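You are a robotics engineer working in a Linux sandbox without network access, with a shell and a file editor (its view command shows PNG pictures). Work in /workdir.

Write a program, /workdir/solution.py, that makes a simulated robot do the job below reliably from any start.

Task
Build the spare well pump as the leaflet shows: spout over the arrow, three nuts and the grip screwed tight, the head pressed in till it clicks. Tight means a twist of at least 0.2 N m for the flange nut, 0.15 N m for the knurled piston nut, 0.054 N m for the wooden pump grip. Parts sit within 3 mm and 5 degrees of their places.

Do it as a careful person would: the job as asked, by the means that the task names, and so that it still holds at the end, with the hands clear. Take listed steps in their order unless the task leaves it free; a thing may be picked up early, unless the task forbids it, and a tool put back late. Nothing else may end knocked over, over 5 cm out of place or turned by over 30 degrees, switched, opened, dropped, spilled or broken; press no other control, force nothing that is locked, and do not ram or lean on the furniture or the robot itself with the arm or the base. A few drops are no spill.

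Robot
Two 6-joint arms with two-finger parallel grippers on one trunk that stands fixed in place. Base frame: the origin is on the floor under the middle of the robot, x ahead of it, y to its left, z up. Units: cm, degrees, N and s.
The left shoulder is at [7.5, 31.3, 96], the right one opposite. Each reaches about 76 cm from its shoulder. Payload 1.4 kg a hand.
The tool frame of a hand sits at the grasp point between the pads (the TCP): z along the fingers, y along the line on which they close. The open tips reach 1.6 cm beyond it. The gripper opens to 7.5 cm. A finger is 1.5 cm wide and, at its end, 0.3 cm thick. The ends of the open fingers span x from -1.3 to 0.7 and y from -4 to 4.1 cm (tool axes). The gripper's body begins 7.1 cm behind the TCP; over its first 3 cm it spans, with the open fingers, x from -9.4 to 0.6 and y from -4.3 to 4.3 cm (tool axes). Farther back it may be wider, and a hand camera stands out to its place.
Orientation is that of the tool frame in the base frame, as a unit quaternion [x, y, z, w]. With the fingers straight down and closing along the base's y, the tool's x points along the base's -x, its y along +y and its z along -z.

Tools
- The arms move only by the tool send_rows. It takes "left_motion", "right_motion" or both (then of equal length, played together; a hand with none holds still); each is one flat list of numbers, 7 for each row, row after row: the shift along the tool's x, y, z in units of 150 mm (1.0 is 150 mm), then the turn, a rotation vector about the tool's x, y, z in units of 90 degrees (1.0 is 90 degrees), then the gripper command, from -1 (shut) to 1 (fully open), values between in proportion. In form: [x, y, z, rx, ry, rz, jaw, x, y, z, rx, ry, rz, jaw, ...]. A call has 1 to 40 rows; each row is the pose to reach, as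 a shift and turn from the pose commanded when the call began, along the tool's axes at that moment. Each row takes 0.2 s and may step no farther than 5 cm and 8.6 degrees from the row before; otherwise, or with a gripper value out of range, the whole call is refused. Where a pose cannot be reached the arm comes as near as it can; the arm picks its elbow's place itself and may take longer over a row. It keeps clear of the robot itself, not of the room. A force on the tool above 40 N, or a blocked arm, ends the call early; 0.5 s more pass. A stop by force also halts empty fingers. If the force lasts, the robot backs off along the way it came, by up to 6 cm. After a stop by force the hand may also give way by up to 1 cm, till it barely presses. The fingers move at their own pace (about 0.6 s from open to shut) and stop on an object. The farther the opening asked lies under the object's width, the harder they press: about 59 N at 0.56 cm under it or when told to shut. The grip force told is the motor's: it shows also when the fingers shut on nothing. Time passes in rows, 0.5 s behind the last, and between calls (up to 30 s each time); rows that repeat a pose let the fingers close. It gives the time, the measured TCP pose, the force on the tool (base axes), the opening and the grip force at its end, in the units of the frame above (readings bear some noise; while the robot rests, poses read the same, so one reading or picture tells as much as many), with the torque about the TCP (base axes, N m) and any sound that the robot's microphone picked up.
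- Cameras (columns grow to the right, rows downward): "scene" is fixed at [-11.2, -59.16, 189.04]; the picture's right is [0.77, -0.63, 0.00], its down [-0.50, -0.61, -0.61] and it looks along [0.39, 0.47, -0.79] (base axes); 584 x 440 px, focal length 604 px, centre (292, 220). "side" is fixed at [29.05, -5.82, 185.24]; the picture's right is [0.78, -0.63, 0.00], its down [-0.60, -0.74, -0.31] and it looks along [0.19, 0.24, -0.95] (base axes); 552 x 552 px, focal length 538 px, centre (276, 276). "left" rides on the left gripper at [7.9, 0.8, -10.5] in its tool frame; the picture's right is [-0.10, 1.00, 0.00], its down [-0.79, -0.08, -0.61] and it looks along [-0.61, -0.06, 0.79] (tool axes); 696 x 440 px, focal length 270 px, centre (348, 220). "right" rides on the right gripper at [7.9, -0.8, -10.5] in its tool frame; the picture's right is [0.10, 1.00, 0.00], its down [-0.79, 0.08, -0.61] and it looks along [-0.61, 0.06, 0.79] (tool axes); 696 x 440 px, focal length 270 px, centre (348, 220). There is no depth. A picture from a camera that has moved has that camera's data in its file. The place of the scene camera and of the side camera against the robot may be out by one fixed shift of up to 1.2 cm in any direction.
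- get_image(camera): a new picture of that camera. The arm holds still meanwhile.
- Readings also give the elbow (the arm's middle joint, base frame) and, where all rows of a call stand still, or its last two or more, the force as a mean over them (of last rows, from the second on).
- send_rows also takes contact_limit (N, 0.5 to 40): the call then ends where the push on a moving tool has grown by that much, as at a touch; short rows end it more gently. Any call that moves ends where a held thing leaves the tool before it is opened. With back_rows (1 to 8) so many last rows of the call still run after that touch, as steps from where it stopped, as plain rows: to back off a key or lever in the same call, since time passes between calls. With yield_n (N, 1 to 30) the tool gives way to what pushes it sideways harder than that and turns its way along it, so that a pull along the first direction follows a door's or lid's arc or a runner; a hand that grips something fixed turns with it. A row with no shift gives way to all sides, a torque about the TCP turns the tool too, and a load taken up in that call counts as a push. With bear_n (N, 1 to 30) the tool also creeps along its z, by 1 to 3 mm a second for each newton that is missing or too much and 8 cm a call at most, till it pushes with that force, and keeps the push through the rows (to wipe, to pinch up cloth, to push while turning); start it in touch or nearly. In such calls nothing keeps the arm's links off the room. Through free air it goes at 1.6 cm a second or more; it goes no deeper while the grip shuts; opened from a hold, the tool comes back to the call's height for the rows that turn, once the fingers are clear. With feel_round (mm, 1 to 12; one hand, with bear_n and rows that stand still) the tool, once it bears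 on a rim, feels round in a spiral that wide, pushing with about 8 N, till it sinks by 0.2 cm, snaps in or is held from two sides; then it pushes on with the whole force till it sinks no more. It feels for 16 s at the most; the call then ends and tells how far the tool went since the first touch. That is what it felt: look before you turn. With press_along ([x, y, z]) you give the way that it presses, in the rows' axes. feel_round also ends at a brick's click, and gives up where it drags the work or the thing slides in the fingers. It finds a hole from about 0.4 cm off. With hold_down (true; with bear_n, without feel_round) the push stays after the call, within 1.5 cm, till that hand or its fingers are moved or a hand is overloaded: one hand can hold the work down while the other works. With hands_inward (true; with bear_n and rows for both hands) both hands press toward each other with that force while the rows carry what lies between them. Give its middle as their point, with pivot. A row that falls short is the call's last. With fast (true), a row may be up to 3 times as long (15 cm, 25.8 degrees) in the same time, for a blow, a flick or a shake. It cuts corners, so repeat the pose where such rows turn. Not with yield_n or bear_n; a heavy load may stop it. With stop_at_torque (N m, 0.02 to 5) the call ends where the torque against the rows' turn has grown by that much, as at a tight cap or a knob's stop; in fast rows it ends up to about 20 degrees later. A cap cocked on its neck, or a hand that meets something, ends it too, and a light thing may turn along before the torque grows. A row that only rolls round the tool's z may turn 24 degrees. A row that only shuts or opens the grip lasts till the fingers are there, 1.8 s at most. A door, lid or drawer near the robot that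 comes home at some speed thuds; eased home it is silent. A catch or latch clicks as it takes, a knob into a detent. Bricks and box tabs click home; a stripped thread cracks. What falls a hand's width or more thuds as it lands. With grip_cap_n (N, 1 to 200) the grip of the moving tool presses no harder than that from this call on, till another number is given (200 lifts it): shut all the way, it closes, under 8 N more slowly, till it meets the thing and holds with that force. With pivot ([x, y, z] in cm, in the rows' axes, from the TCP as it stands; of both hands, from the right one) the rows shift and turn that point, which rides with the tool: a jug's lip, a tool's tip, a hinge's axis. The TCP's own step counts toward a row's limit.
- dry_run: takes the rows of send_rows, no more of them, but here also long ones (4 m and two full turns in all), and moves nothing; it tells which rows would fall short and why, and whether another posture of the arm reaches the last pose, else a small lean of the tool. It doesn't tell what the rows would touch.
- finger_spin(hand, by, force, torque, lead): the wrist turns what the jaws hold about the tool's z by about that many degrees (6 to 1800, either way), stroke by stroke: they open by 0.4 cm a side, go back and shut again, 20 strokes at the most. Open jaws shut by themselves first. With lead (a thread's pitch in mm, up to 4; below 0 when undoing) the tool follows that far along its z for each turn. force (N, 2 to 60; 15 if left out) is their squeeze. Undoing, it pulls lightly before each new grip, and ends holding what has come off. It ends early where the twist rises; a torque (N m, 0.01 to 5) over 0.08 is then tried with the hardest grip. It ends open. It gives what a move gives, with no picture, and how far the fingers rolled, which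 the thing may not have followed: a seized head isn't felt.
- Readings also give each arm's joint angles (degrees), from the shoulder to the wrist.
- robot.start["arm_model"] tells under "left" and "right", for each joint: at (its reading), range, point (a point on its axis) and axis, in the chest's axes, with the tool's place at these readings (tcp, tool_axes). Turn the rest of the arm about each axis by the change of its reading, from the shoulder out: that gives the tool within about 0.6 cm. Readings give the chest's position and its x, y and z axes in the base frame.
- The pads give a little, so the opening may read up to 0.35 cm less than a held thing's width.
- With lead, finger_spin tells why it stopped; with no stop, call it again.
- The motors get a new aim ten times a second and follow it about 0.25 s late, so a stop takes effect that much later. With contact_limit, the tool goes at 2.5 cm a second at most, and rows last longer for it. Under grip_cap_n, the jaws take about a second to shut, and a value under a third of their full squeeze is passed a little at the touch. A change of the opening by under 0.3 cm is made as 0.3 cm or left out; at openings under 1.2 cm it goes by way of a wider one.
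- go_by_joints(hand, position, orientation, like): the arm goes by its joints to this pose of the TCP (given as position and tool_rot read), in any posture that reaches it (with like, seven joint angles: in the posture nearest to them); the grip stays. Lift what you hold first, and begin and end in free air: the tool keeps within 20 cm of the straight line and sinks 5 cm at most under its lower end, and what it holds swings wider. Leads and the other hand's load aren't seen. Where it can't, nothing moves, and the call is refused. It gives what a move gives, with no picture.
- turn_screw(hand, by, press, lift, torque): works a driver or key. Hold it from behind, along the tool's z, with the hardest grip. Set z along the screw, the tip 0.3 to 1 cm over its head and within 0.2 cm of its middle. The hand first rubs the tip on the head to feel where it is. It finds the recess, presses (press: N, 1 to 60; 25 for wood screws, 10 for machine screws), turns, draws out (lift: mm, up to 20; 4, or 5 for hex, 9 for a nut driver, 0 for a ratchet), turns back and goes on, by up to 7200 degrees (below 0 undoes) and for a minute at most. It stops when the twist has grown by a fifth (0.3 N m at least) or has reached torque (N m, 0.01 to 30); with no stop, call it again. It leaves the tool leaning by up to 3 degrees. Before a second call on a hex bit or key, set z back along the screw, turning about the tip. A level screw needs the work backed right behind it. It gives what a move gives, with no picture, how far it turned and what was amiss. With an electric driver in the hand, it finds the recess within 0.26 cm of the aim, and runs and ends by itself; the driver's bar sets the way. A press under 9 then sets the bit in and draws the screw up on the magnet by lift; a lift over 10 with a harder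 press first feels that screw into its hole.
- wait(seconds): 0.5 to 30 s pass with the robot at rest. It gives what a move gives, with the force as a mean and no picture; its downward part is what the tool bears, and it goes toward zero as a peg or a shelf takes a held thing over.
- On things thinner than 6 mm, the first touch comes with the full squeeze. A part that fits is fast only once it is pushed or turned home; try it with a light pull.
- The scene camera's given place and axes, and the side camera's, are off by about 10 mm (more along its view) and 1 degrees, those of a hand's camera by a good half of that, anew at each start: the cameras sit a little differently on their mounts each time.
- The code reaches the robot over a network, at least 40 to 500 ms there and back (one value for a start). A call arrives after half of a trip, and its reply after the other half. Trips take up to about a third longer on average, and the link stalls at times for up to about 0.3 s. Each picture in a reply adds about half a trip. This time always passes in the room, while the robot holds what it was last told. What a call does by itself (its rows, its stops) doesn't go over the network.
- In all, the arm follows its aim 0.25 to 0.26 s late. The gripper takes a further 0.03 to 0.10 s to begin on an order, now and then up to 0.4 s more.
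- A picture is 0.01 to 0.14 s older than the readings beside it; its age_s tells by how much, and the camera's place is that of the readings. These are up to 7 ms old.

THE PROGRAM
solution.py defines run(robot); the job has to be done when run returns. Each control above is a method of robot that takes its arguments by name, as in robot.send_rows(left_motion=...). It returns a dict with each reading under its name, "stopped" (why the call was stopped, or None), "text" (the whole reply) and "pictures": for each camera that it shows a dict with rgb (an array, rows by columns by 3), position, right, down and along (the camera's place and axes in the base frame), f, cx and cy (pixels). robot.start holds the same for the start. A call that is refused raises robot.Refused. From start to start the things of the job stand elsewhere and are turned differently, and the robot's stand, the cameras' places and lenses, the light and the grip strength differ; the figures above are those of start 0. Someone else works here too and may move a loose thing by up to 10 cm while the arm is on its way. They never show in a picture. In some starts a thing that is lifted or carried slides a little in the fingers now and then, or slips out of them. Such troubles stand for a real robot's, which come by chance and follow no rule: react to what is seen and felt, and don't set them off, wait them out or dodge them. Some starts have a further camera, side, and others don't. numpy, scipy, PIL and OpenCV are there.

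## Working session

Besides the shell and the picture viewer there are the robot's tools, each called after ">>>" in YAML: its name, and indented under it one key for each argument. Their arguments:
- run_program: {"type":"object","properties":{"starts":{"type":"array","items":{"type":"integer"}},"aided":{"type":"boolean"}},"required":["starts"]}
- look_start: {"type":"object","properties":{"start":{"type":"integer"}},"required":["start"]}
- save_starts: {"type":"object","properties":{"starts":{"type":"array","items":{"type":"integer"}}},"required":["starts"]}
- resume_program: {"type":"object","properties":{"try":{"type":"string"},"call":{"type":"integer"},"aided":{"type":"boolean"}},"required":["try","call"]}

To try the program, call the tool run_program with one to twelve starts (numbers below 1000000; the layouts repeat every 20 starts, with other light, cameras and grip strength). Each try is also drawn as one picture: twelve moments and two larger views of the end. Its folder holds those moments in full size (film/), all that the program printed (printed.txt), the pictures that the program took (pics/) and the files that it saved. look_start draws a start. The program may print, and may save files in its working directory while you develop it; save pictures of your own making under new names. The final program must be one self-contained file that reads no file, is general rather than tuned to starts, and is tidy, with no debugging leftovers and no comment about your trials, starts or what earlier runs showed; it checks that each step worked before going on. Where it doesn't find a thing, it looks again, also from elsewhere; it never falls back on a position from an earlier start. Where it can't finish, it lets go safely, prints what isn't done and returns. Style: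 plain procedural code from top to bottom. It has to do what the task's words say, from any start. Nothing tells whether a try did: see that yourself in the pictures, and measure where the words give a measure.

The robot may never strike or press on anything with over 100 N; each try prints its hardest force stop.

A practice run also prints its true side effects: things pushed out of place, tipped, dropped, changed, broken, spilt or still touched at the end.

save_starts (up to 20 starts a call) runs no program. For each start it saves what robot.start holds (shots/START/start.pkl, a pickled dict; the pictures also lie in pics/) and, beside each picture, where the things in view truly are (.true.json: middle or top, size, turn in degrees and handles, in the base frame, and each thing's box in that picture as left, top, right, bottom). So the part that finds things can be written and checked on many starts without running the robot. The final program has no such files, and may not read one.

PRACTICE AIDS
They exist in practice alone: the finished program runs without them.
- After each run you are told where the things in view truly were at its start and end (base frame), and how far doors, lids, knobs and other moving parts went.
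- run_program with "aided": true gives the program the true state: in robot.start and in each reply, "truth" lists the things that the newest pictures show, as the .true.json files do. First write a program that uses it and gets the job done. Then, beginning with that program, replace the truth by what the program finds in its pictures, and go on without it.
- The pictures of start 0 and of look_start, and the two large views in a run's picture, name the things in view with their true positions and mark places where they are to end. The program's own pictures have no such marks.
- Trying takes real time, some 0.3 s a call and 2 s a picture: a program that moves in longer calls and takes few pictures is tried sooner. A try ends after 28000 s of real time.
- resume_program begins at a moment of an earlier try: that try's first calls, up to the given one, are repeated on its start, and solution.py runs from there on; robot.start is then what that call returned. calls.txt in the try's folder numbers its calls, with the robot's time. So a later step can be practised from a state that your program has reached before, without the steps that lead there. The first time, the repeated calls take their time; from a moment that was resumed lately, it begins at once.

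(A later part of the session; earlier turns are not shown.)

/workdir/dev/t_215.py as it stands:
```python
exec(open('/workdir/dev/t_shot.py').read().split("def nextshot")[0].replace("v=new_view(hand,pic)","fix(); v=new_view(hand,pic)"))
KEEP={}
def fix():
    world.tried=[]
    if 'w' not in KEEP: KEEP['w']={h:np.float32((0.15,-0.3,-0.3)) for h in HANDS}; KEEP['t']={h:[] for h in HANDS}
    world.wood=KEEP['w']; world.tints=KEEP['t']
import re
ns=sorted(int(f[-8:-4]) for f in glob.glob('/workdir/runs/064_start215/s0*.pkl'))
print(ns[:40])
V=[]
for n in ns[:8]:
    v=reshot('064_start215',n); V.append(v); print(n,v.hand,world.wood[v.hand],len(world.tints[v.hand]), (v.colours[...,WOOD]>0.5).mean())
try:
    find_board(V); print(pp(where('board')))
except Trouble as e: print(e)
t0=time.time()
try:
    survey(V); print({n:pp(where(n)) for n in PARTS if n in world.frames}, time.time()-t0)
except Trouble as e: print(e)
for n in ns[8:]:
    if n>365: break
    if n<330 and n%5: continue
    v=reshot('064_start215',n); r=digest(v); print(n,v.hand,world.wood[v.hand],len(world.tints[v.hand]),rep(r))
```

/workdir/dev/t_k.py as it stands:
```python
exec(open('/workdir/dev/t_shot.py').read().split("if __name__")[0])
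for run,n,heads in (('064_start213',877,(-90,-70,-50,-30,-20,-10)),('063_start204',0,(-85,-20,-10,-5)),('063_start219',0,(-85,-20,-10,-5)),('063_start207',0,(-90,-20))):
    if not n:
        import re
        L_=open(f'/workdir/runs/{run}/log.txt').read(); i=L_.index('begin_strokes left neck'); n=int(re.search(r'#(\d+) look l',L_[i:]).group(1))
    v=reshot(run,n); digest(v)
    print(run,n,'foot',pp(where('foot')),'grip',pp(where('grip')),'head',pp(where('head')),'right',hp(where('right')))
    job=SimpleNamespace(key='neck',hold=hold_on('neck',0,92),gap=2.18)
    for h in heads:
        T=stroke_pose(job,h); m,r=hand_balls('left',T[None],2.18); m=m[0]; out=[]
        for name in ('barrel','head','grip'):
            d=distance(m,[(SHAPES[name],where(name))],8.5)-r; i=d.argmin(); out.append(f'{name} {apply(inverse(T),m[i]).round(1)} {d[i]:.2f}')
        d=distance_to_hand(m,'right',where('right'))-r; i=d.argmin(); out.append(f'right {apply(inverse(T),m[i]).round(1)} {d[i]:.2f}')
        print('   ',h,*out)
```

```bash
cd /workdir; cat src/m_run.py
```

```text
# ---------------------------------------------------------------- the survey

# Two sets of places to look from, for the left hand: point, heading, pitch and opening.
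LOOKOUTS = ((((30, 10, 106), 0, 18, 0.0), ((34, 15, 100), 35, 10, OPEN), ((38, 28, 100), 0, 15, 0.0),
             ((36, 22, 101), -65, 18, OPEN)),
            (((36, 44, 99), -25, 20, OPEN), ((44, 30, 98), -35, 25, 0.0), ((30, 20, 98), -10, 0, OPEN),
             ((38, 8, 102), -15, 25, 0.0)))


def arrow_shows(T, views):
    """How much lighter than the plate the place of the white arrow is, if the foot is at the pose T."""
    arrow, plate = (apply(T, level([(3.8, -y), (3.8, y), (4.3, -y / 2), (4.3, y / 2)], 1.45)) for y in (0.4, 4))
    score = 0
    for view in views:
        seen = in_picture(view, arrow) & ~hidden(view.T[:3, 3], arrow, view.hands + [(SHAPES['foot'], T)])
        light, dark = (view.tone[sample(view.tone, project(view, points)[0])].min(1) for points in (arrow, plate))
        score += (light[seen] - np.median(dark) - 0.12).sum()
    return score


def face_foot(views, earlier):
    """Turns the foot's model, which fits either way round, as it was earlier or else as its arrow shows."""
    ways = where('foot'), where('foot') @ turn(Z, 180)
    lay('foot', max(ways, key=lambda T: arrow_shows(T, views) if earlier is None else T[:3, 0] @ earlier[:3, 0]))


def fit_alone(name, view):
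    """How a part fits one picture, and in which pose."""
    change, _, report = fit(view, [name])
    return report.get(name, SimpleNamespace(size=0, met=0)), locate(name, change)[0]


def turned_over(name, T):
    return T @ turn(Y, 180, SHAPES[name].solids[0].middle)


def top_shows(name, view):
    """How much better a picture shows the knurled nut's seam or the seal's light rim in its place than turned over."""
    cuts = np.linspace((1.22, 1.04), (1.22, 1.29), 6) if name == 'knurl' else ((1.5, 1.37), (1.87, 1.37))
    T, eye, scores = fit_alone(name, view)[1], view.T[:3, 3], []
    for way in (T, turned_over(name, T)):
        rings = apply(way, [circle(*cut) for cut in cuts])
        bodies = view.hands + obstacles([name]) + [(SHAPES[name], T), (SHAPES['board'], where('board'))]
        tones = cv2.remap(view.tone, project(view, rings)[0].astype(np.float32), None, cv2.INTER_LINEAR) + 0.005
        if name == 'knurl':
            votes = norm(np.diff(tones, axis=0)).sum(0) - 0.08
        else:
            votes = (np.log(tones[1] / tones[0]).mean(1).clip(0, 0.16) - 0.08) * 2 * (unit(eye - rings[1]) @ way[:3, 2])
        scores.append(votes[in_picture(view, rings[-1]) & ~hidden(eye, rings[-1], bodies)].sum())
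    return scores[0] - scores[1]


def how_it_lies(name, views):
    """The pose, near the present one, in which a part's outline and edges fit the views best."""
    masks, tried, best = masks_for([name], views), [], (0, where(name))
    found = scan(name, views, masks, apply(where(name), MARKS[name][1]))
    found.append((match(SHAPES[name], where(name), np.zeros((1, 3)), zip(views, masks), 0.08)[0], where(name)))
    for score, T in sorted(found, key=lambda entry: -entry[0]):
        alike = [other for other in tried if abs(other[2, 2] - T[2, 2]) < 0.05]
        if score > 0.25 and len(alike) < 5 and all(np.abs(T - other)[:3, 2:].max() > 0.25 for other in alike):
            tried.append(T)
            lay(name, T)
            fits = digest_again(views, partial(fit_alone, name))
            score = 0.5 * score + sum(v.met * v.size for v, _ in fits) / (50 + sum(v.size for v, _ in fits))
            if score > best[0]:
                best = score, max(fits, key=lambda entry: entry[0].met * entry[0].size)[1]
    return best[1]


def examine(name):
    """Looks closely from two sides at a part that has fallen or was let go at a slant, to tell how it lies."""
    middle, views, across = apply(where(name), MARKS[name][1]), [], None
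    hand = 'left' if middle[1] > 0 else 'right'
    world.doubtful.discard(name)
    world.covered.add(name)
    make_room(hand)
    for _ in range(2):
        watch(hand, middle, across)
        views.append(look(hand))
        across = unit((middle - views[0].T[:3, 3]) * (1, 1, 0))
    world.covered.discard(name)
    lay(name, how_it_lies(name, views))
    if name in ('knurl', 'seal') and sum(digest_again(views, partial(top_shows, name))) + 0.6 * where(name)[2, 2] < 0:
        lay(name, turned_over(name, where(name)))
    for view, report in zip(views, digest_again(views)):
        view.report = report
    expect(name, *views)


def look_round():
    views = []
    park_both()
    for hand, s in SIDE.items():
        for (x, y, z), heading, pitch, gap in LOOKOUTS[world.surveys % 2]:
            T = aim((x, y * s, z), heading * s, pitch)
            if find_way(hand, T, OPEN):
                travel(hand, T, gap)
                views.append(picture(hand))
        park(hand)
    world.surveys += 1
    return views


def is_lost(name, reports):
    if name not in world.frames:
        return True
    verdicts = [report[name] for report in reports if name in report and not report[name].vague]
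    missed = sum(v.size for v in verdicts if poor(v)) > sum(v.size for v in verdicts if not poor(v))
    return (any if world.frames[name].parent is None else all)((missed, world.misses[name] >= MISSES))


def get_bearings(views):
    """Finds the board and, by it and by the fingers, how the arms and the cameras truly stand."""
    find_board(views)
    for hand in HANDS:
        find_lens(hand, [view for view in views if view.hand == hand])
    for view in views:
        paint(view)
    misfits = sum(agreement(report) < 0.8 for report in digest_again(views))
    if misfits > len(views) / 3 or max(norm(world.errors[hand][18:]) for hand in HANDS) > 4:
        start_filter(world.reply)
        raise Trouble('the board does not fit the pictures')


def survey(views):
    """Finds the board and every part that isn't where it was last seen."""
    if 'board' not in world.frames:
        get_bearings(views)
    things_may_slide(2)
    reports, earlier = digest_again(views), where('foot') if 'foot' in world.frames else None
    for view in views:
        paint(view)
    for group in (LARGE_PARTS, LARGE_PARTS, SMALL_PARTS, SMALL_PARTS):
        lost = [name for name in group if is_lost(name, reports)]
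        lost = [name for name in lost if 'foot' not in lost or name not in carried('foot')]
        known, found = set(world.frames), search(lost, views)
        world.doubtful |= {name for name in found if name not in ('foot', 'barrel', 'piston')
                           and (name in known or where(name)[2, 2] < 0.5)}
        if 'foot' in found:
            digest_again(views)
            face_foot(views, earlier)
        elif 'foot' in lost:
            raise Trouble('the foot is not to be seen')
        for name in group:
            world.misses[name] = MISSES if name in lost and name not in found and not on_seat(name, 1.5) else 0
            if name in found:
                world.covered.discard(name)
                world.done = [step for step in world.done if step.part != name or name == 'foot' and on_seat('barrel')]
            elif on_seat(name, 1.5) and (world.frames[name].parent is None or name in lost):
                seat(name, SEATS[name].rest, (0.1, 0.1, 0.2, 1, 1, 5))
        reports = digest_again(views) if lost else reports
    for name in ('gasket', 'grip'):
        if name in world.frames:
            world.racks.setdefault(name, where(name))


# ---------------------------------------------------------------- the job

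def free_hands():
    """Opens empty hands, and leaves what the others hold on its seat or on the board."""
    for hand in HANDS:
        if hand not in world.grasp and where(hand)[2, 3] < 97 and world.jaw[hand] < OPEN:
            set_jaws(hand, max(world.gap[hand] + 1.4, world.jaw[hand]), 2, grip_cap_n=200)
            withdraw(hand)
    for hand, grasp in list(world.grasp.items()):
        if grasp.part == 'piston' and (carried('piston') or on_seat('piston')):
            return_piston()
        elif on_seat(grasp.part):
            let_go(hand, SEATS[grasp.part].base)
        else:
            set_down(hand)


def begin(robot):
    world.robot, world.reply = robot, robot.start
    start_filter(robot.start)
    world.sent, world.jaw = dict(world.read), dict.fromkeys(HANDS, OPEN)
    world.trim = {hand: np.eye(4) for hand in HANDS}
    world.grasp, world.misses, world.failures, world.done = {}, Counter(), Counter(), []
    world.racks, world.track, world.tried, world.seen, world.doubtful = {}, [], [], {}, set()
    world.surveys, world.clicked = 0, False


def work():
    """Goes through the steps; after a trouble it frees the hands, looks round and takes the step up again."""
    unsure = not world.surveys
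    while len(world.done) < len(STEPS):
        step = next(step for step in STEPS if step not in world.done)
        needed = PARTS if step is STEPS[0] else ('foot', step.part)
        try:
            if unsure or any(world.misses[name] >= MISSES for name in needed):
                free_hands()
                survey(look_round())
                for name in needed:
                    if world.misses[name] >= MISSES:
                        raise Trouble(f'the {name} is not to be seen')
                for name in sorted(world.doubtful):
                    examine(name)
                unsure = False
            else:
                step.action()
                world.done.append(step)
        except (Trouble, world.robot.Refused) as trouble:
            print(f'While trying to {step.label}: {trouble}.')
            world.failures[step.label] += 1
            unsure = True
            if world.failures[step.label] > 7 or world.reply['t'] > 3600:
                return


def run(robot):
    begin(robot)
    work()
    for closing in (free_hands, park_both):
        try:
            closing()
        except (Trouble, robot.Refused) as trouble:
            print(f'While clearing the hands: {trouble}.')
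    left = [step.label for step in STEPS if step not in world.done]
    print('Not done: ' + '; '.join(left) + '.' if left else 'The pump is built.')
```

```bash
cd /workdir/dev; export OMP_NUM_THREADS=1; sed -i 's/    world.tried=\[\]/    world.tried=[]; world.done=[]/' t_215.py; (timeout 500 python t_215.py > /tmp/a.txt 2>&1 & timeout 300 python t_k.py > /tmp/b.txt 2>&1; wait); cat /tmp/a.txt | cut -c1-330; cat /tmp/b.txt; grep -h "^== s1[0-9]" ../runs/063_*/log.txt | tail -8
```

```text
[4, 6, 8, 10, 13, 15, 17, 19, 22, 24, 26, 28, 31, 33, 35, 37, 40, 42, 44, 46, 49, 51, 53, 55, 58, 60, 62, 64, 67, 69, 71, 73, 76, 78, 80, 82, 85, 87, 89, 91]
4 left [ 0.21 -0.31  0.02] 1 0.18853187042842215
6 left [ 0.15 -0.29 -0.03] 2 0.20519527168234064
8 left [ 0.16 -0.29 -0.03] 3 0.20472831765935215
10 left [ 0.17 -0.29 -0.03] 4 0.19231648380355276
13 right [ 0.2  -0.31  0.02] 1 0.167244644723093
15 right [ 0.18 -0.32  0.01] 2 0.2004440961337513
17 right [ 0.17 -0.29  0.01] 3 0.17099007314524556
19 right [ 0.14 -0.28 -0.  ] 4 0.13067202194357366
(61.00 18.00 73.20 tilt0.0@0 yaw0.0)
{'foot': '(67.91 17.37 73.25 tilt0.1@-159 yaw-179.9)', 'gasket': '(51.81 46.35 73.94 tilt0.4@131 yaw-0.3)', 'barrel': '(67.82 46.38 73.18 tilt0.1@-42 yaw-179.8)', 'poppet': '(54.49 27.89 73.21 tilt0.0@-80 yaw-0.9)', 'nut1': '(52.60 15.07 73.18 tilt0.0@24 yaw0.3)', 'nut2': '(56.40 9.97 73.18 tilt0.0@7 yaw1.0)', 'piston': '(47.72 
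35 right [ 0.16 -0.3  -0.05] 9 right:249/0.98/0.87
40 left [ 0.17 -0.3  -0.01] 9 left:111/1.00/0.88
55 right [ 0.15 -0.29 -0.03] 10 right:249/0.98/0.81
60 left [ 0.16 -0.29  0.02] 10 left:110/1.00/0.76
80 left [ 0.16 -0.29 -0.02] 11 left:114/1.00/0.99
85 right [ 0.15 -0.3  -0.09] 11 right:112/0.98/0.66
100 left [ 0.15 -0.29 -0.04] 12 board:898/1.00/0.89 barrel:70/0.95/0.84 gasket:678/0.95/0.90 foot:149/0.88/0.69 knurl:251/0.96/0.96 nut1:204/0.98/0.66 nut2:192/0.95/0.58 left:232/1.00/0.76
155 left [ 0.15 -0.29 -0.01] 13 barrel:959/0.89/0.90 gasket:236/1.00/0.56 foot:795/0.95/0.75 poppet:286/0.96/0.90 knurl:391/0.90/0.94 nut1:556/0.98/0.74 nut2:177/0.97/0.49 left:145/1.00/0.86
160 left [ 0.15 -0.29 -0.08] 14 board:671/1.00/1.00 barrel:726/0.95/0.93 gasket:424/0.98/0.76 foot:730/0.93/0.71 poppet:217/0.93/0.87 knurl:271/1.00/0.97 nut1:382/1.00/0.66 nut2:212/1.00/0.46 left:160/1.00/0.87
180 left [ 0.11 -0.24 -0.01] 14 foot:2195/0.92/0.68 head:345/0.95/0.37 seal:33/0.72/0.70 left:228/0.95/0.58
190 left [ 0.15 -0.28 -0.04] 15 board:187/0.96/0.84 head:281/0.99/0.53 grip:288/0.88/0.50 seal:66/0.83/0.74 left:227/0.98/0.79 foot:1304/0.29/0.54
195 left [ 0.14 -0.26  0.01] 16 board:412/1.00/0.87 foot:2031/0.80/0.69 head:127/0.93/0.44 grip:125/0.91/0.87 piston:26/0.88/0.82 seal:14/1.00/0.61 left:210/0.90/0.80
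205 left [ 0.15 -0.29  0.02] 16 board:602/1.00/0.87 foot:1346/0.96/0.97 head:175/0.94/0.55 grip:147/0.86/0.76 piston:472/0.99/0.99 seal:37/0.88/0.76 left:227/0.94/0.86
215 left [ 0.15 -0.29  0.01] 16 board:614/1.00/0.86 head:224/0.95/0.75 grip:156/0.87/0.67 piston:399/0.98/0.94 seal:34/0.97/0.75 left:227/0.96/0.86 foot:1000/0.08/0.40
220 left [ 0.16 -0.31 -0.04] 16 board:448/0.97/0.90 barrel:1035/0.98/0.77 gasket:935/0.96/0.93 poppet:78/1.00/0.99 nut2:357/0.96/0.88 left:240/1.00/0.72
230 left [ 0.15 -0.29  0.01] 16 board:348/1.00/0.88 gasket:924/0.99/0.98 foot:995/0.96/0.97 head:190/0.94/0.68 grip:13/0.50/0.20 piston:180/0.99/0.95 seal:7/0.89/0.32 left:199/1.00/0.91
240 left [ 0.15 -0.29  0.02] 16 board:358/0.98/0.81 gasket:881/0.95/0.96 foot:913/0.82/0.88 head:151/0.90/0.46 grip:11/0.25/0.08 piston:167/0.96/0.89 left:203/0.98/0.92
250 left [ 0.15 -0.29  0.02] 16 board:349/1.00/0.83 gasket:779/0.91/0.95 foot:1114/0.95/0.94 head:106/0.97/0.58 piston:153/0.91/0.93 left:196/1.00/0.90 grip:25/0.31/0.05
255 left [ 0.15 -0.29  0.02] 16 board:375/1.00/0.87 gasket:824/0.98/0.93 foot:1280/0.96/0.98 head:17/1.00/0.07 grip:51/0.71/0.59 piston:168/0.98/0.95 left:240/0.98/0.90
260 left [ 0.16 -0.31 -0.02] 17 board:541/1.00/0.87 barrel:878/0.97/0.91 foot:141/0.93/0.81 poppet:306/0.99/0.99 knurl:225/0.99/0.85 nut1:231/1.00/0.88 nut2:223/0.99/0.78 left:229/1.00/0.77
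270 right [ 0.15 -0.29  0.02] 12 board:295/1.00/1.00 barrel:129/0.96/1.00 foot:1215/0.85/0.73 grip:168/0.92/0.76 poppet:162/0.97/0.84 knurl:82/0.97/0.99 nut1:89/0.99/0.29 nut2:36/0.89/0.41 right:248/1.00/0.84
280 left [ 0.1  -0.24  0.02] 18 board:447/0.96/0.84 foot:1564/0.82/0.63 head:49/0.88/0.32 grip:116/0.95/0.78 piston:224/0.94/0.94 poppet:242/0.98/0.87 seal:10/1.00/0.94 left:188/0.89/0.80
285 left [ 0.15 -0.29  0.02] 19 board:459/0.72/0.86 foot:1477/0.94/0.85 head:132/0.91/0.52 grip:104/0.84/0.66 piston:207/0.98/0.98 poppet:179/0.97/0.92 seal:9/1.00/0.70 left:228/0.95/0.92
290 left [ 0.15 -0.29 -0.03] 19 board:457/1.00/0.93 barrel:984/0.98/0.99 left:239/0.98/0.92
310 left [ 0.15 -0.29  0.02] 19 board:527/1.00/0.87 barrel:1169/0.99/0.82 head:527/0.98/0.60 nut2:137/0.90/0.68 left:163/1.00/0.95
320 left [ 0.15 -0.29  0.02] 19 board:515/1.00/0.89 barrel:1164/0.99/0.81 head:535/0.98/0.58 nut2:142/0.89/0.58 left:163/1.00/0.95
330 left [ 0.15 -0.29  0.02] 19 board:520/1.00/0.84 barrel:1165/0.98/0.83 head:538/0.99/0.59 nut2:119/0.90/0.53 left:163/1.00/0.94
339 right [ 0.15 -0.29  0.02] 13 board:101/1.00/0.83 barrel:632/0.98/0.94 foot:654/0.98/0.89 poppet:94/1.00/0.88 knurl:10/1.00/0.75 nut1:3/0.83/0.94 right:248/1.00/0.77 nut2:36/0.59/0.19
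340 left [ 0.15 -0.29  0.02] 19 board:512/1.00/0.89 barrel:1156/0.99/0.81 head:544/0.98/0.60 nut2:143/0.90/0.49 left:163/1.00/0.95
342 right [ 0.14 -0.29  0.02] 14 board:101/1.00/0.81 barrel:659/0.96/0.91 foot:600/0.98/0.89 poppet:58/0.94/0.49 right:248/0.98/0.74 nut2:35/0.72/0.19
343 left [ 0.15 -0.29  0.02] 19 board:474/1.00/0.86 barrel:1169/0.98/0.81 head:543/0.97/0.63 seal:11/1.00/0.87 nut2:139/0.89/0.44 left:163/1.00/0.95
347 right [ 0.14 -0.28 -0.02] 15 board:101/1.00/0.92 barrel:741/0.96/0.95 foot:628/0.95/0.88 right:248/0.98/0.77 nut2:34/0.71/0.15
348 left [ 0.15 -0.29  0.02] 19 board:438/1.00/0.82 barrel:826/0.99/0.80 foot:193/0.78/0.75 head:484/0.97/0.62 seal:84/0.93/0.91 nut2:189/0.88/0.44 left:239/0.97/0.92
353 left [ 0.15 -0.29  0.02] 19 board:229/1.00/0.63 knurl:127/1.00/0.99 nut1:212/0.92/0.48 left:232/0.98/0.74
358 left [ 0.15 -0.29  0.02] 20 board:826/0.97/0.81 barrel:333/0.87/0.99 foot:460/0.93/0.92 grip:50/0.76/0.47 piston:186/0.95/0.94 knurl:94/0.92/0.91 nut1:77/0.99/0.57 nut2:78/0.99/0.58 left:227/0.95/0.67
360 left [ 0.15 -0.29  0.01] 20 board:678/0.99/0.85 barrel:520/0.86/1.00 foot:668/0.88/0.88 grip:33/0.70/0.58 piston:199/0.95/0.91 knurl:147/0.89/0.99 nut1:155/1.00/0.63 nut2:127/1.00/0.76 left:106/1.00/0.23
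362 left [ 0.12 -0.29  0.02] 21 board:736/0.98/0.78 barrel:212/0.68/1.00 foot:459/0.87/0.86 grip:29/0.91/0.50 piston:263/0.95/0.83 knurl:60/0.89/0.79 nut1:79/0.99/0.54 nut2:75/1.00/0.68 left:171/1.00/0.88
364 left [ 0.15 -0.28  0.02] 22 board:736/0.99/0.86 barrel:675/0.93/1.00 foot:917/0.87/0.92 head:149/0.91/0.82 grip:124/0.88/0.58 piston:252/0.96/0.63 knurl:85/0.94/0.64 seal:35/0.94/0.81 nut1:145/1.00/0.54 nut2:145/1.00/0.68 left:106/1.00/0.24
064_start213 877 foot (51.04 3.28 73.30 tilt0.3@-22 yaw-179.0) grip (51.12 3.38 94.76 tilt0.6@-146 yaw135.2) head (51.13 3.36 88.82 tilt0.5@51 yaw-29.0) right (51.02 3.29 97.71 h45.1 p40.7 r0.6)
    -90 barrel [ 0.9  1.2 -3.8] 1.83 head [ 0.9 -1.1  0.7] 0.36 grip [-4.2  2.5 -3.2] 0.08 right [-2.2 -1.1 -0.7] 1.03
    -70 barrel [ 0.9  1.2 -3.8] 1.82 head [ 0.9 -1.1  0.7] 0.35 grip [-1.6  1.1  0.1] 0.55 right [-2.2 -1.1 -0.7] 1.07
    -50 barrel [ 0.9  1.2 -3.8] 1.82 head [ 0.9 -1.1  0.7] 0.35 grip [-1.6  1.1  0.1] 0.55 right [-2.7 -1.1 -1.2] 1.09
    -30 barrel [ 0.9  1.2 -3.8] 1.81 head [ 0.9 -1.1  0.7] 0.35 grip [-1.6  1.1  0.1] 0.56 right [-2.5  1.1 -1. ] 1.04
    -20 barrel [ 0.9  1.2 -3.8] 1.81 head [ 0.9 -1.1  0.7] 0.35 grip [-1.6  1.1  0.1] 0.56 right [-9.3 -3.5 -6. ] 0.40
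    -10 barrel [ 0.9  1.2 -3.8] 1.81 head [ 0.9 -1.1  0.7] 0.35 grip [-1.6  1.1  0.1] 0.56 right [-7.4 -1.2 -6. ] 0.77
063_start204 867 foot (51.75 -0.99 73.29 tilt0.1@85 yaw176.7) grip (51.74 -0.89 94.84 tilt0.3@-176 yaw134.9) head (51.76 -0.95 88.92 tilt0.3@108 yaw8.0) right (51.89 -0.71 97.59 h44.9 p40.2 r0.8)
    -85 barrel [ 0.9  1.2 -3.8] 1.80 head [0.9 1.1 0.7] 0.29 grip [-4.2  2.5 -3.2] 0.45 right [-2.2 -1.1 -0.7] 0.83
    -20 barrel [ 0.9  1.2 -3.8] 1.80 head [ 0.9 -1.1  0.7] 0.29 grip [-1.6  1.1  0.1] 0.53 right [-9.3 -3.5 -6. ] 0.61
    -10 barrel [ 0.9  1.2 -3.8] 1.79 head [ 0.9 -1.1  0.7] 0.29 grip [-1.6  1.1  0.1] 0.53 right [-7.4 -1.2 -6. ] 1.02
    -5 barrel [  8.5   0.8 -11.2] 1.66 head [ 0.9 -1.1  0.7] 0.29 grip [-4.2 -2.5 -3.2] 0.41 right [-2.5  1.1 -1. ] 1.10
063_start219 884 foot (51.34 5.11 73.29 tilt0.2@-104 yaw179.6) grip (51.40 5.10 94.77 tilt0.3@-98 yaw135.2) head (51.39 5.21 88.88 tilt0.2@108 yaw8.2) right (51.46 5.16 97.83 h44.9 p45.0 r0.6)
    -85 barrel [ 0.9  1.2 -3.8] 1.80 head [0.9 1.4 0.7] 0.32 grip [-4.2  2.5 -3.2] 0.46 right [-2.2 -1.1 -0.7] 1.07
    -20 barrel [ 0.9  1.2 -3.8] 1.80 head [ 0.9  1.1 -0. ] 0.30 grip [-1.6  1.1  0.1] 0.58 right [-9.3 -3.5 -6. ] 0.40
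    -10 barrel [ 0.9  1.2 -3.8] 1.80 head [ 0.9  1.1 -0. ] 0.31 grip [-1.6  1.1  0.1] 0.58 right [-9.3 -3.5 -6. ] 0.60
    -5 barrel [  8.5   0.8 -11.2] 1.78 head [ 0.9  1.1 -0. ] 0.31 grip [-4.2 -2.5 -3.2] 0.47 right [-9.3 -3.5 -6. ] 0.82
063_start207 794 foot (50.32 6.89 73.30 tilt0.2@-20 yaw-175.9) grip (50.21 6.89 94.79 tilt0.8@-98 yaw-45.7) head (50.30 6.85 88.91 tilt0.3@144 yaw-27.6) right (50.11 6.80 97.65 h44.8 p45.5 r1.1)
    -90 barrel [ 0.9  1.2 -3.8] 1.79 head [0.9 1.4 0.7] 0.29 grip [-4.2  2.5 -3.2] 0.15 right [-2.2 -1.1 -0.7] 1.04
    -20 barrel [ 0.9  1.2 -3.8] 1.80 head [ 0.9 -1.1  0.7] 0.30 grip [-1.6  1.1  0.1] 0.52 right [-9.3 -3.5 -6. ] 0.37
== s10 call 645 t 1151 real 1639
== s11 call 726 t 1282 real 1771
== s12 call 838 t 1537 real 2271
== s13 call 868 t 1599 real 2366
== s10 call 781 t 1151 real 1646
== s11 call 846 t 1220 real 1724
== s12 call 920 t 1365 real 1974
== s13 call 955 t 1420 real 2015
```

```bash
cd /workdir; cat src/j_screw.py; sed -n 150,272p src/l_steps.py; cat dev/off.py | head -30
```

```text
# ---------------------------------------------------------------- screwing

def find_on_seat(name, views):
    """Finds how far down its stud or rod a part sits, and lets it ride with that from now on."""
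    depths = np.arange(SEATS[name].rest - (0.05 if name == 'knurl' else 0.7), SEATS[name].home + 0.3, 0.05)
    scores = match(SHAPES[name], where(SEATS[name].base) @ shift(*SEATS[name].point), -np.outer(depths, Z),
                   [(view, uncovered(view, view.hands)) for view in views], 0.05)
    seat(name, depths[scores.argmax()], (0.03, 0.03, 0.1, 1, 1, 0.1))
    for view in views:
        view.report = digest(view)
    expect(name, *views)


def plan_strokes(hand, key, pitches):
    """The hold and the widest free range of headings for turning a part clockwise about its axis, or None."""
    name, other = GRASPS[key].part, where(OTHER[hand]) if carried(OTHER[hand]) else None
    headings, bodies, best = np.arange(130, -131, -5), obstacles([name, 'seal'] if name == 'knurl' else [name]), (0, None)
    for pitch in pitches:
        job = SimpleNamespace(key=key, hold=hold_on(key, 0, pitch), gap=GRASPS[key].width + 1.4)
        poses = np.array([stroke_pose(job, heading) for heading in headings])
        sunk = shift(z=0 if name == 'piston' else depth_of(name) - SEATS[name].home) @ poses
        free = np.minimum(*(clearance(hand, P, job.gap, bodies, other=other) for P in (poses, sunk)))
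        free[1:][np.abs(np.diff(joints(hand, poses)[0][:, :3], axis=0)).max(1) > 7] = 0
        if key == 'neck':
            free = np.minimum(free, clearance(hand, poses, job.gap, [(SHAPES['grip'], where('grip'))]) - 0.2)
        way_in = clearance(hand, poses @ shift(z=-3.5), job.gap, bodies, other=other)
        for count in range(5, 18):
            room = np.lib.stride_tricks.sliding_window_view(free, count).min(1)
            room[way_in[count // 2:][:len(room)] < 0] = 0
            score = count + 10 * min(room.max(), 0.7) + min(room.max(), 2)
            if room.max() > (0.02 if key == 'neck' else 0.2) and score > best[0]:
                windows = np.nonzero(room > room.max() - 0.08)[0]
                job.first = headings[windows[len(windows) // 2]]
                job.last = job.first - 5 * (count - 1)
                best = (score, job)
    return best[1]


def find_strokes(hand, key, pitches):
    job = make_way(partial(plan_strokes, hand, key, pitches))
    if not job:
        raise Trouble(f'the {hand} hand has no room to turn the {GRASPS[key].part}')
    return job


def stroke_pose(job, heading):
    grasp = GRASPS[job.key]
    return shift(*apply(where(grasp.part), grasp.point) - grasp.point + 0.3 * Z) @ turn(Z, heading) @ job.hold


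def sweep(hand, job, start, end, gap, count=5):
    """Rows that work the jaws and then take a hand round the job's axis, easing in and out."""
    shares = (1 - np.cos(np.linspace(0, np.pi, count + 1))) / 2
    return [(command(hand, stroke_pose(job, start + share * (end - start))), gap) for share in shares]


def begin_strokes(hand, job):
    middle = (job.first + job.last) / 2
    travel(hand, stroke_pose(job, middle) @ shift(z=-3), job.gap)
    expect(GRASPS[job.key].part, look(hand))
    settle(hand, stroke_pose(job, middle), [GRASPS[job.key].pads], 0.15, 1.0)
    world.trim[hand] = pose(step_of(world.trim[hand]) * (0.5, 0.5, 0.5, 0, 0, 0))
    send({hand: sweep(hand, job, middle, job.first, job.gap)}, fast=True)


def three_strokes(jobs):
    """Turns parts on by three quick strokes, with one hand or with both; after a stop the hands begin anew."""
    legs = {}
    for hand, job in jobs.items():
        shut = 0.1 if job.key == 'neck' else GRASPS[job.key].width - 0.35
        legs[hand] = 3 * (sweep(hand, job, job.first, job.last, shut) + sweep(hand, job, job.last, job.first, job.gap))
    if not send(legs, fast=True):
        for hand, job in jobs.items():
            set_jaws(hand, job.gap, 2)
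            go(hand, shift(z=0.3) @ where(hand) @ shift(z=-3))
            look(hand)
        for hand, job in jobs.items():
            begin_strokes(hand, job)


def run_down(jobs):
    """Turns nuts down their threads until they sink no farther."""
    depths = {hand: [] for hand in jobs}
    for hand, job in jobs.items():
        begin_strokes(hand, job)
    while jobs:
        three_strokes(jobs)
        things_may_slide(1)
        for hand, job in list(jobs.items()):
            loosen(job.key, (0, 0, 0.1, 0, 0, 0))
            if OTHER[hand] in world.grasp:
                slacken(OTHER[hand], 0.5)
            look(hand)
            depths[hand].append(depth_of(job.key))
            earlier = depths[hand][:-max(240 // (job.first - job.last), 3)]
            stalled = len(earlier) > 0 and depths[hand][-1] < max(earlier) + 0.05
            if stalled and depths[hand][-1] < SEATS[job.key].home - 0.25:
                raise Trouble(f'the {job.key} does not run down its thread')
            if stalled or depths[hand][-1] > SEATS[job.key].home - 0.02:
                jobs = {other: jobs[other] for other in jobs if other != hand}


def twist_on(hand, name):
    """The twist, in N m, with which a part resists a hand that turns it clockwise."""
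    lever = (where(hand) - where(name))[:3, 3] / 100
    return world.reply[hand + '_wrist_torque'][2] + np.cross(lever, world.reply[hand + '_force'])[2]


def hard_stroke(hand, job, enough):
    """One slow stroke with the hardest grip, cut short at enough twist; gives the highest twist that it met."""
    go(hand, stroke_pose(job, job.first), job.gap)
    shut_on(hand, GRASPS[job.key], 200)
    headings, felt = np.linspace(job.first, max(job.last, job.first - 60), 6), []
    for start, end in zip(headings, headings[1:]):
        rows = sweep(hand, job, start, end, 0.0, 2)[1:]
        send({hand: rows + rows[-1:] * 3})
        felt.append(twist_on(hand, job.key))
        if felt[-1] > enough:
            break
    set_jaws(hand, job.gap, 4)
    friction = twist_on(hand, job.key)
    go(hand, stroke_pose(job, end))
    send({hand: sweep(hand, job, end, job.first, job.gap)}, fast=True)
    return max(felt) - friction


def tighten(hand, job, twist):
    """Makes hard strokes until two of them have met this twist."""
    felt = []
    while sum(value > twist for value in felt) < 2:
        if len(felt) == 20:
            raise Trouble(f'the {job.key} does not get tight')
        felt.append(hard_stroke(hand, job, twist + 0.12))
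        things_may_slide(1.5)
        loosen(job.key, (0, 0, 0.03, 0, 0, 0))
        if OTHER[hand] in world.grasp:
            slacken(OTHER[hand], 0.5)
        look(hand)
    if depth_of(job.key) < SEATS[job.key].home - 0.25:
        raise Trouble(f'the {job.key} is stuck above its seat')
    withdraw(hand)
    let_go(hand, 'barrel')
    loosen('head', (0.1, 0.1, 0.3, 1, 1, 0))
    expect('head', *look_both(hand))
    if not world.clicked or depth_of('head') < SEATS['head'].home - 0.25 or between(where('head')[:3, 2], Z) > 4:
        raise Trouble('the head has not clicked home')


def twist_grip(hand, holder):
    """Bears down on the grip and turns it against the held rod; gives the twist that this takes."""
    T, point, felt = where(hand), where('grip')[:3, 3], []
    for force in (0, 14):
        if force:
            shut_on(holder, GRASPS['neck'], 200)
        for angle in (0, -12, -24):
            push(hand, [(turn(Z, angle, point) @ T, point, -force * Z)])
        felt.append(twist_on(hand, 'grip'))
        set_jaws(holder, GRASPS['neck'].width + 1.4, 2)
        push(hand, [(turn(Z, angle, point) @ T, point, 0 * Z) for angle in (-24, 0)])
    return felt[1] - felt[0]


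def view_pump():
    """Looks at the foot's plate, and at the grip from two sides."""
    things_may_slide(3)
    park_both()
    watch('right', apply(where('foot'), (6, 0, 1.5)), Y)
    expect('foot', look('right'))
    for hand in HANDS[::-1]:
        watch(hand, apply(where('grip'), GRASPS['grip'].point))
    expect('grip', *look_both('right'))


def turn_grip(angle, period, tolerance):
    """Turns the piston by its neck until the grip makes an angle with the studs, or that and whole periods."""
    slack = 0
    for _ in range(8):
        view_pump()
        skew = (angle + bearing(where('foot')[:3, 0]) - bearing(where('grip')[:3, 0]) + period / 2) % period - period / 2
        if abs(skew) < tolerance:
            return
        # The soft pads and wrist take up the first degrees of a turn.
        slack += 1.5 * (abs(skew) < 10)
        hand = 'left' if plan_strokes('left', 'neck', NECK_PITCHES) else 'right'
        job = find_strokes(hand, 'neck', NECK_PITCHES)
        half = np.sign(skew) * min(abs(skew) + slack, job.first - job.last) / 2
        middle = (job.first + job.last) / 2
        job.first, job.last = middle - half, middle + half
        make_room(hand)
        begin_strokes(hand, job)
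        shut_on(hand, GRASPS['neck'], 200)
        send({hand: sweep(hand, job, job.first, job.last, 0.0, 16)})
        set_jaws(hand, job.gap, 2)
        world.frames['grip'].T = world.frames['grip'].T @ turn(Z, 2 * half)
        loosen('grip', (0.1, 0.1, 0, 0, 0, 8))
        withdraw(hand)
    raise Trouble('the grip does not turn as it should')


def tighten_grip(hand, heading):
    """Holds the grip on the rod while the other hand turns the rod into it."""
    def bear_on(depth):
        go(hand, held_at('grip', heading, -0.3 - max(depth_of('grip'), depth)), step=0.15)
        look_at_seat(hand, 'grip')
        return entry('grip')

    other, place, felt = OTHER[hand], bear_on(SEATS['grip'].rest), []
    job = find_strokes(other, 'neck', NECK_PITCHES)
    job.first, job.last = job.last, job.first
    for degrees in [1900] + 6 * [750]:
        begin_strokes(other, job)
        for _ in range(degrees // (3 * (job.last - job.first))):
            three_strokes({other: job})
            things_may_slide(1)
            slacken(hand, 0.5)
            look(other)
            if norm((entry('grip') - place)[:2]) > 0.5:
                withdraw(other)
                place = bear_on(SEATS['grip'].rest)
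                begin_strokes(other, job)
        go(other, stroke_pose(job, (job.first + job.last) / 2))
        felt.append(twist_grip(hand, other))
        withdraw(other)
        place = bear_on(SEATS['grip'].home)
        if (felt[-1] > 0.1 or sum(twist > 0.07 for twist in felt) > 1) and depth_of('grip') > SEATS['grip'].home - 0.15:
            return
    raise Trouble('the grip does not get tight')


def screw_on_grip():
    if on_seat('grip') and abs(bearing(where('grip')[:3, 0]) % 90 - 45) > 15:
        turn_grip(45, 90, 10)
    hand, heading = bring_in('grip')
    by_socket = world.grasp[hand] is GRASPS['socket']
    try:
        if by_socket:
            go(hand, held_at('grip', heading, -SEATS['grip'].rest), step=0.15)
        else:
            tighten_grip(hand, heading)
    finally:
        # The grip may have caught its thread, so it is never carried off from here.
        if hand in world.grasp:
            let_go(hand, 'barrel')
    loosen('grip', (0.1, 0.1, 0.1, 1, 1, 4))
    expect('grip', *look_both(hand))
    if by_socket:
        screw_on_grip()


STEPS = [SimpleNamespace(label=label, part=part, action=action) for label, part, action in (
    ('bring the foot within reach', 'foot', place_foot),
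    ('lay the gasket on', 'gasket', partial(lay_in, 'gasket')),
    ('put the poppet in', 'poppet', partial(lay_in, 'poppet')),
    ('set the barrel on', 'barrel', partial(lay_in, 'barrel')),
    ('put the first flange nut on', 'nut1', partial(put_on_nut, 'nut1')),
    ('put the second flange nut on', 'nut2', partial(put_on_nut, 'nut2')),
    ('tighten the flange nuts', 'barrel', tighten_nuts),
    ('put the piston in', 'piston', insert_piston),
    ('put the seal on', 'seal', partial(thread_on, 'seal')),
    ('put the knurled nut on', 'knurl', partial(thread_on, 'knurl')),
    ('tighten the knurled nut', 'knurl', tighten_knurl),
    ('press the head in', 'head', press_head),
    ('screw the grip on', 'grip', screw_on_grip),
    ('turn the grip in line with the studs', 'grip', partial(turn_grip, 0, 180, 2)))]
import pickle,glob,sys,os,time
def load(*parts):
    return '\n'.join(open(f).read() for p in parts for f in sorted(glob.glob(f'/workdir/src/{p}*.py')))
exec(compile(load('[a-z]'),'sol','exec'))
np.set_printoptions(precision=2, suppress=True, linewidth=180)
TN={'pump foot':'foot','rubber gasket':'gasket','brass poppet':'poppet','pump barrel':'barrel','pump piston':'piston','leather seal':'seal','flange nut':'nut','knurled piston nut':'knurl','pump head':'head','wooden pump grip':'grip','pump board':'board'}
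MID={'foot':(-0.7,0,3.2),'gasket':(0,0,.15),'poppet':(0,0,1.62),'barrel':(2.65,0,6.22),'piston':(0,0,8.25),'seal':(0,0,.7),'nut':(0,0,.8),'knurl':(0,0,1.3),'head':(0,0,1.38),'grip':(0,0,1.94),'board':(0,0,0)}
def truth_poses(L):
    out={}
    for t in L:
        n=TN[t['name']]; T=shift(*t['centre'])@turn(Z,t['yaw']-90)@shift(*-np.array(MID[n]))
        if n=='nut':
            n='nut1' if 'nut1' not in out or norm(out['nut1'][0][:3,3]-T[:3,3])<0.5 else 'nut2'
        out[n]=(T,t.get('tilt',0))
    if 'head' in out and 'gasket' in out and 'board' not in out:
        G=out['gasket'][0]; B=G@shift(-10,29,-0.8); out['board']=(B,0)
    if 'board' in out and out['board'][0][0,0]<0: out['board']=(out['board'][0]@turn(Z,180),0)
    return out
def draw(view,names=None,k=2,gamma=1):
    im=cv2.resize((view.rgb[:,:,::-1]**gamma*255).astype(np.uint8),None,fx=k,fy=k,interpolation=cv2.INTER_CUBIC)
    bodies=scene_bodies({})
    for (body,T),(idx,o) in zip(bodies,visible_edges(view,bodies,bodies)):
        if body is CARRIAGE or not len(idx): continue
        for u in trace(view,body,T,idx).pixels: cv2.circle(im,tuple(((u+0.5)*k-0.5).round().astype(int)),0 if k<3 else 1,(0,255,0),-1)
    return im[::-1,::-1].copy()
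def rep(r): return ' '.join(f'{n}:{v.size:.0f}/{v.met:.2f}/{v.tint:.2f}' for n,v in r.items())
def shot(f):
    hand,state,pic=pickle.load(open(f,'rb')); pic['rgb']=cv2.imdecode(pic['rgb'],1); return hand,pickle.loads(state),pic
def ck(path):
    d=pickle.load(open('/workdir/runs/'+path,'rb')); d.pop('calls'); vars(world).update(d)
```

```bash
cd /workdir/dev; export OMP_NUM_THREADS=1; (timeout 280 python mock.py 13 15 2 0 1 > /tmp/m0.txt 2>&1 & timeout 280 python mock.py 14 17 6 9 5 > /tmp/m1.txt 2>&1; wait); cat /tmp/m0.txt /tmp/m1.txt | cut -c1-250
```

```text
13 FAIL popp(46,-17) nut1(39,-12) nut2(54,-15) Dl Dl Dl sq41 LOW[  4.  -42.6]begin_strokes/travel LOW[  4.  -42.6]begin_strokes/travel LOW[  4.  -42.6]begin_strokes/travel turn the grip in line with the studs the left hand finds no free way ['turn_gr
15 FAIL knur(50,32)L90 nut1(50,22) nut2(60,34) Dl Dl Dl sq53 LOW[  4.  -43.1]begin_strokes/travel LOW[  4.  -43.1]begin_strokes/travel LOW[  4.  -43.1]begin_strokes/travel turn the grip in line with the studs the left hand finds no free way ['turn_gr
2 FAIL pist(54,-16) knur(44,-11)L90 popp(47,26) seal(54,36) nut2(44,22) nut1(64,-8) Dl Dl sq35 LOW[  4.  -42.8]begin_strokes/travel LOW[  4.  -42.8]begin_strokes/travel LOW[  4.  -42.8]begin_strokes/travel turn the grip in line with the studs the lef
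0 FAIL pist(58,51) knur(58,31) nut2(48,29) nut1(48,21) Dl Dl Dl sq54 LOW[  4.  -42.8]begin_strokes/travel LOW[  4.  -42.8]begin_strokes/travel LOW[  4.  -42.8]begin_strokes/travel turn the grip in line with the studs the left hand finds no free way [
1 FAIL LOW[-1.   2.9]reach/travel sq45 LOW[  4.  -42.7]begin_strokes/travel LOW[  4.  -42.7]begin_strokes/travel LOW[  4.  -42.7]begin_strokes/travel turn the grip in line with the studs the left hand finds no free way ['turn_grip', 'g', 'begin_strok
14 FAIL pist(60,-18) popp(37,-8) nut2(44,26) Dl Dl Dl sq49 LOW[  4.  -42.7]begin_strokes/travel LOW[  4.  -42.7]begin_strokes/travel LOW[  4.  -42.7]begin_strokes/travel turn the grip in line with the studs the left hand finds no free way ['turn_grip
17 FAIL popp(44,-16) nut1(40,-11) nut2(50,-21) Dl Dl Dl sq44 LOW[  4.  -42.7]begin_strokes/travel LOW[  4.  -42.7]begin_strokes/travel LOW[  4.  -42.7]begin_strokes/travel turn the grip in line with the studs the left hand finds no free way ['turn_gr
6 FAIL pist(58,-15) nut1(46,-13) nut2(38,-5) Dl Dl Dl Dl Dl Dl sq41 LOW[  4.  -42.7]begin_strokes/travel LOW[  4.  -42.7]begin_strokes/travel LOW[  4.  -42.7]begin_strokes/travel turn the grip in line with the studs the left hand finds no free way ['
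9 FAIL knur(33,-0) pist(48,-21) LOW[-0.6  2.9]reach/travel sq44 LOW[  4.  -42.6]begin_strokes/travel LOW[  4.  -42.6]begin_strokes/travel LOW[  4.  -42.6]begin_strokes/travel turn the grip in line with the studs the left hand finds no free way ['turn
5 FAIL pist(52,-18) nut1(50,26) nut2(40,4) popp(42,22) Dl Dl sq52 LOW[  4.  -43.2]begin_strokes/travel LOW[  4.  -43.2]begin_strokes/travel LOW[  4.  -43.2]begin_strokes/travel turn the grip in line with the studs the left hand finds no free way ['tu
```

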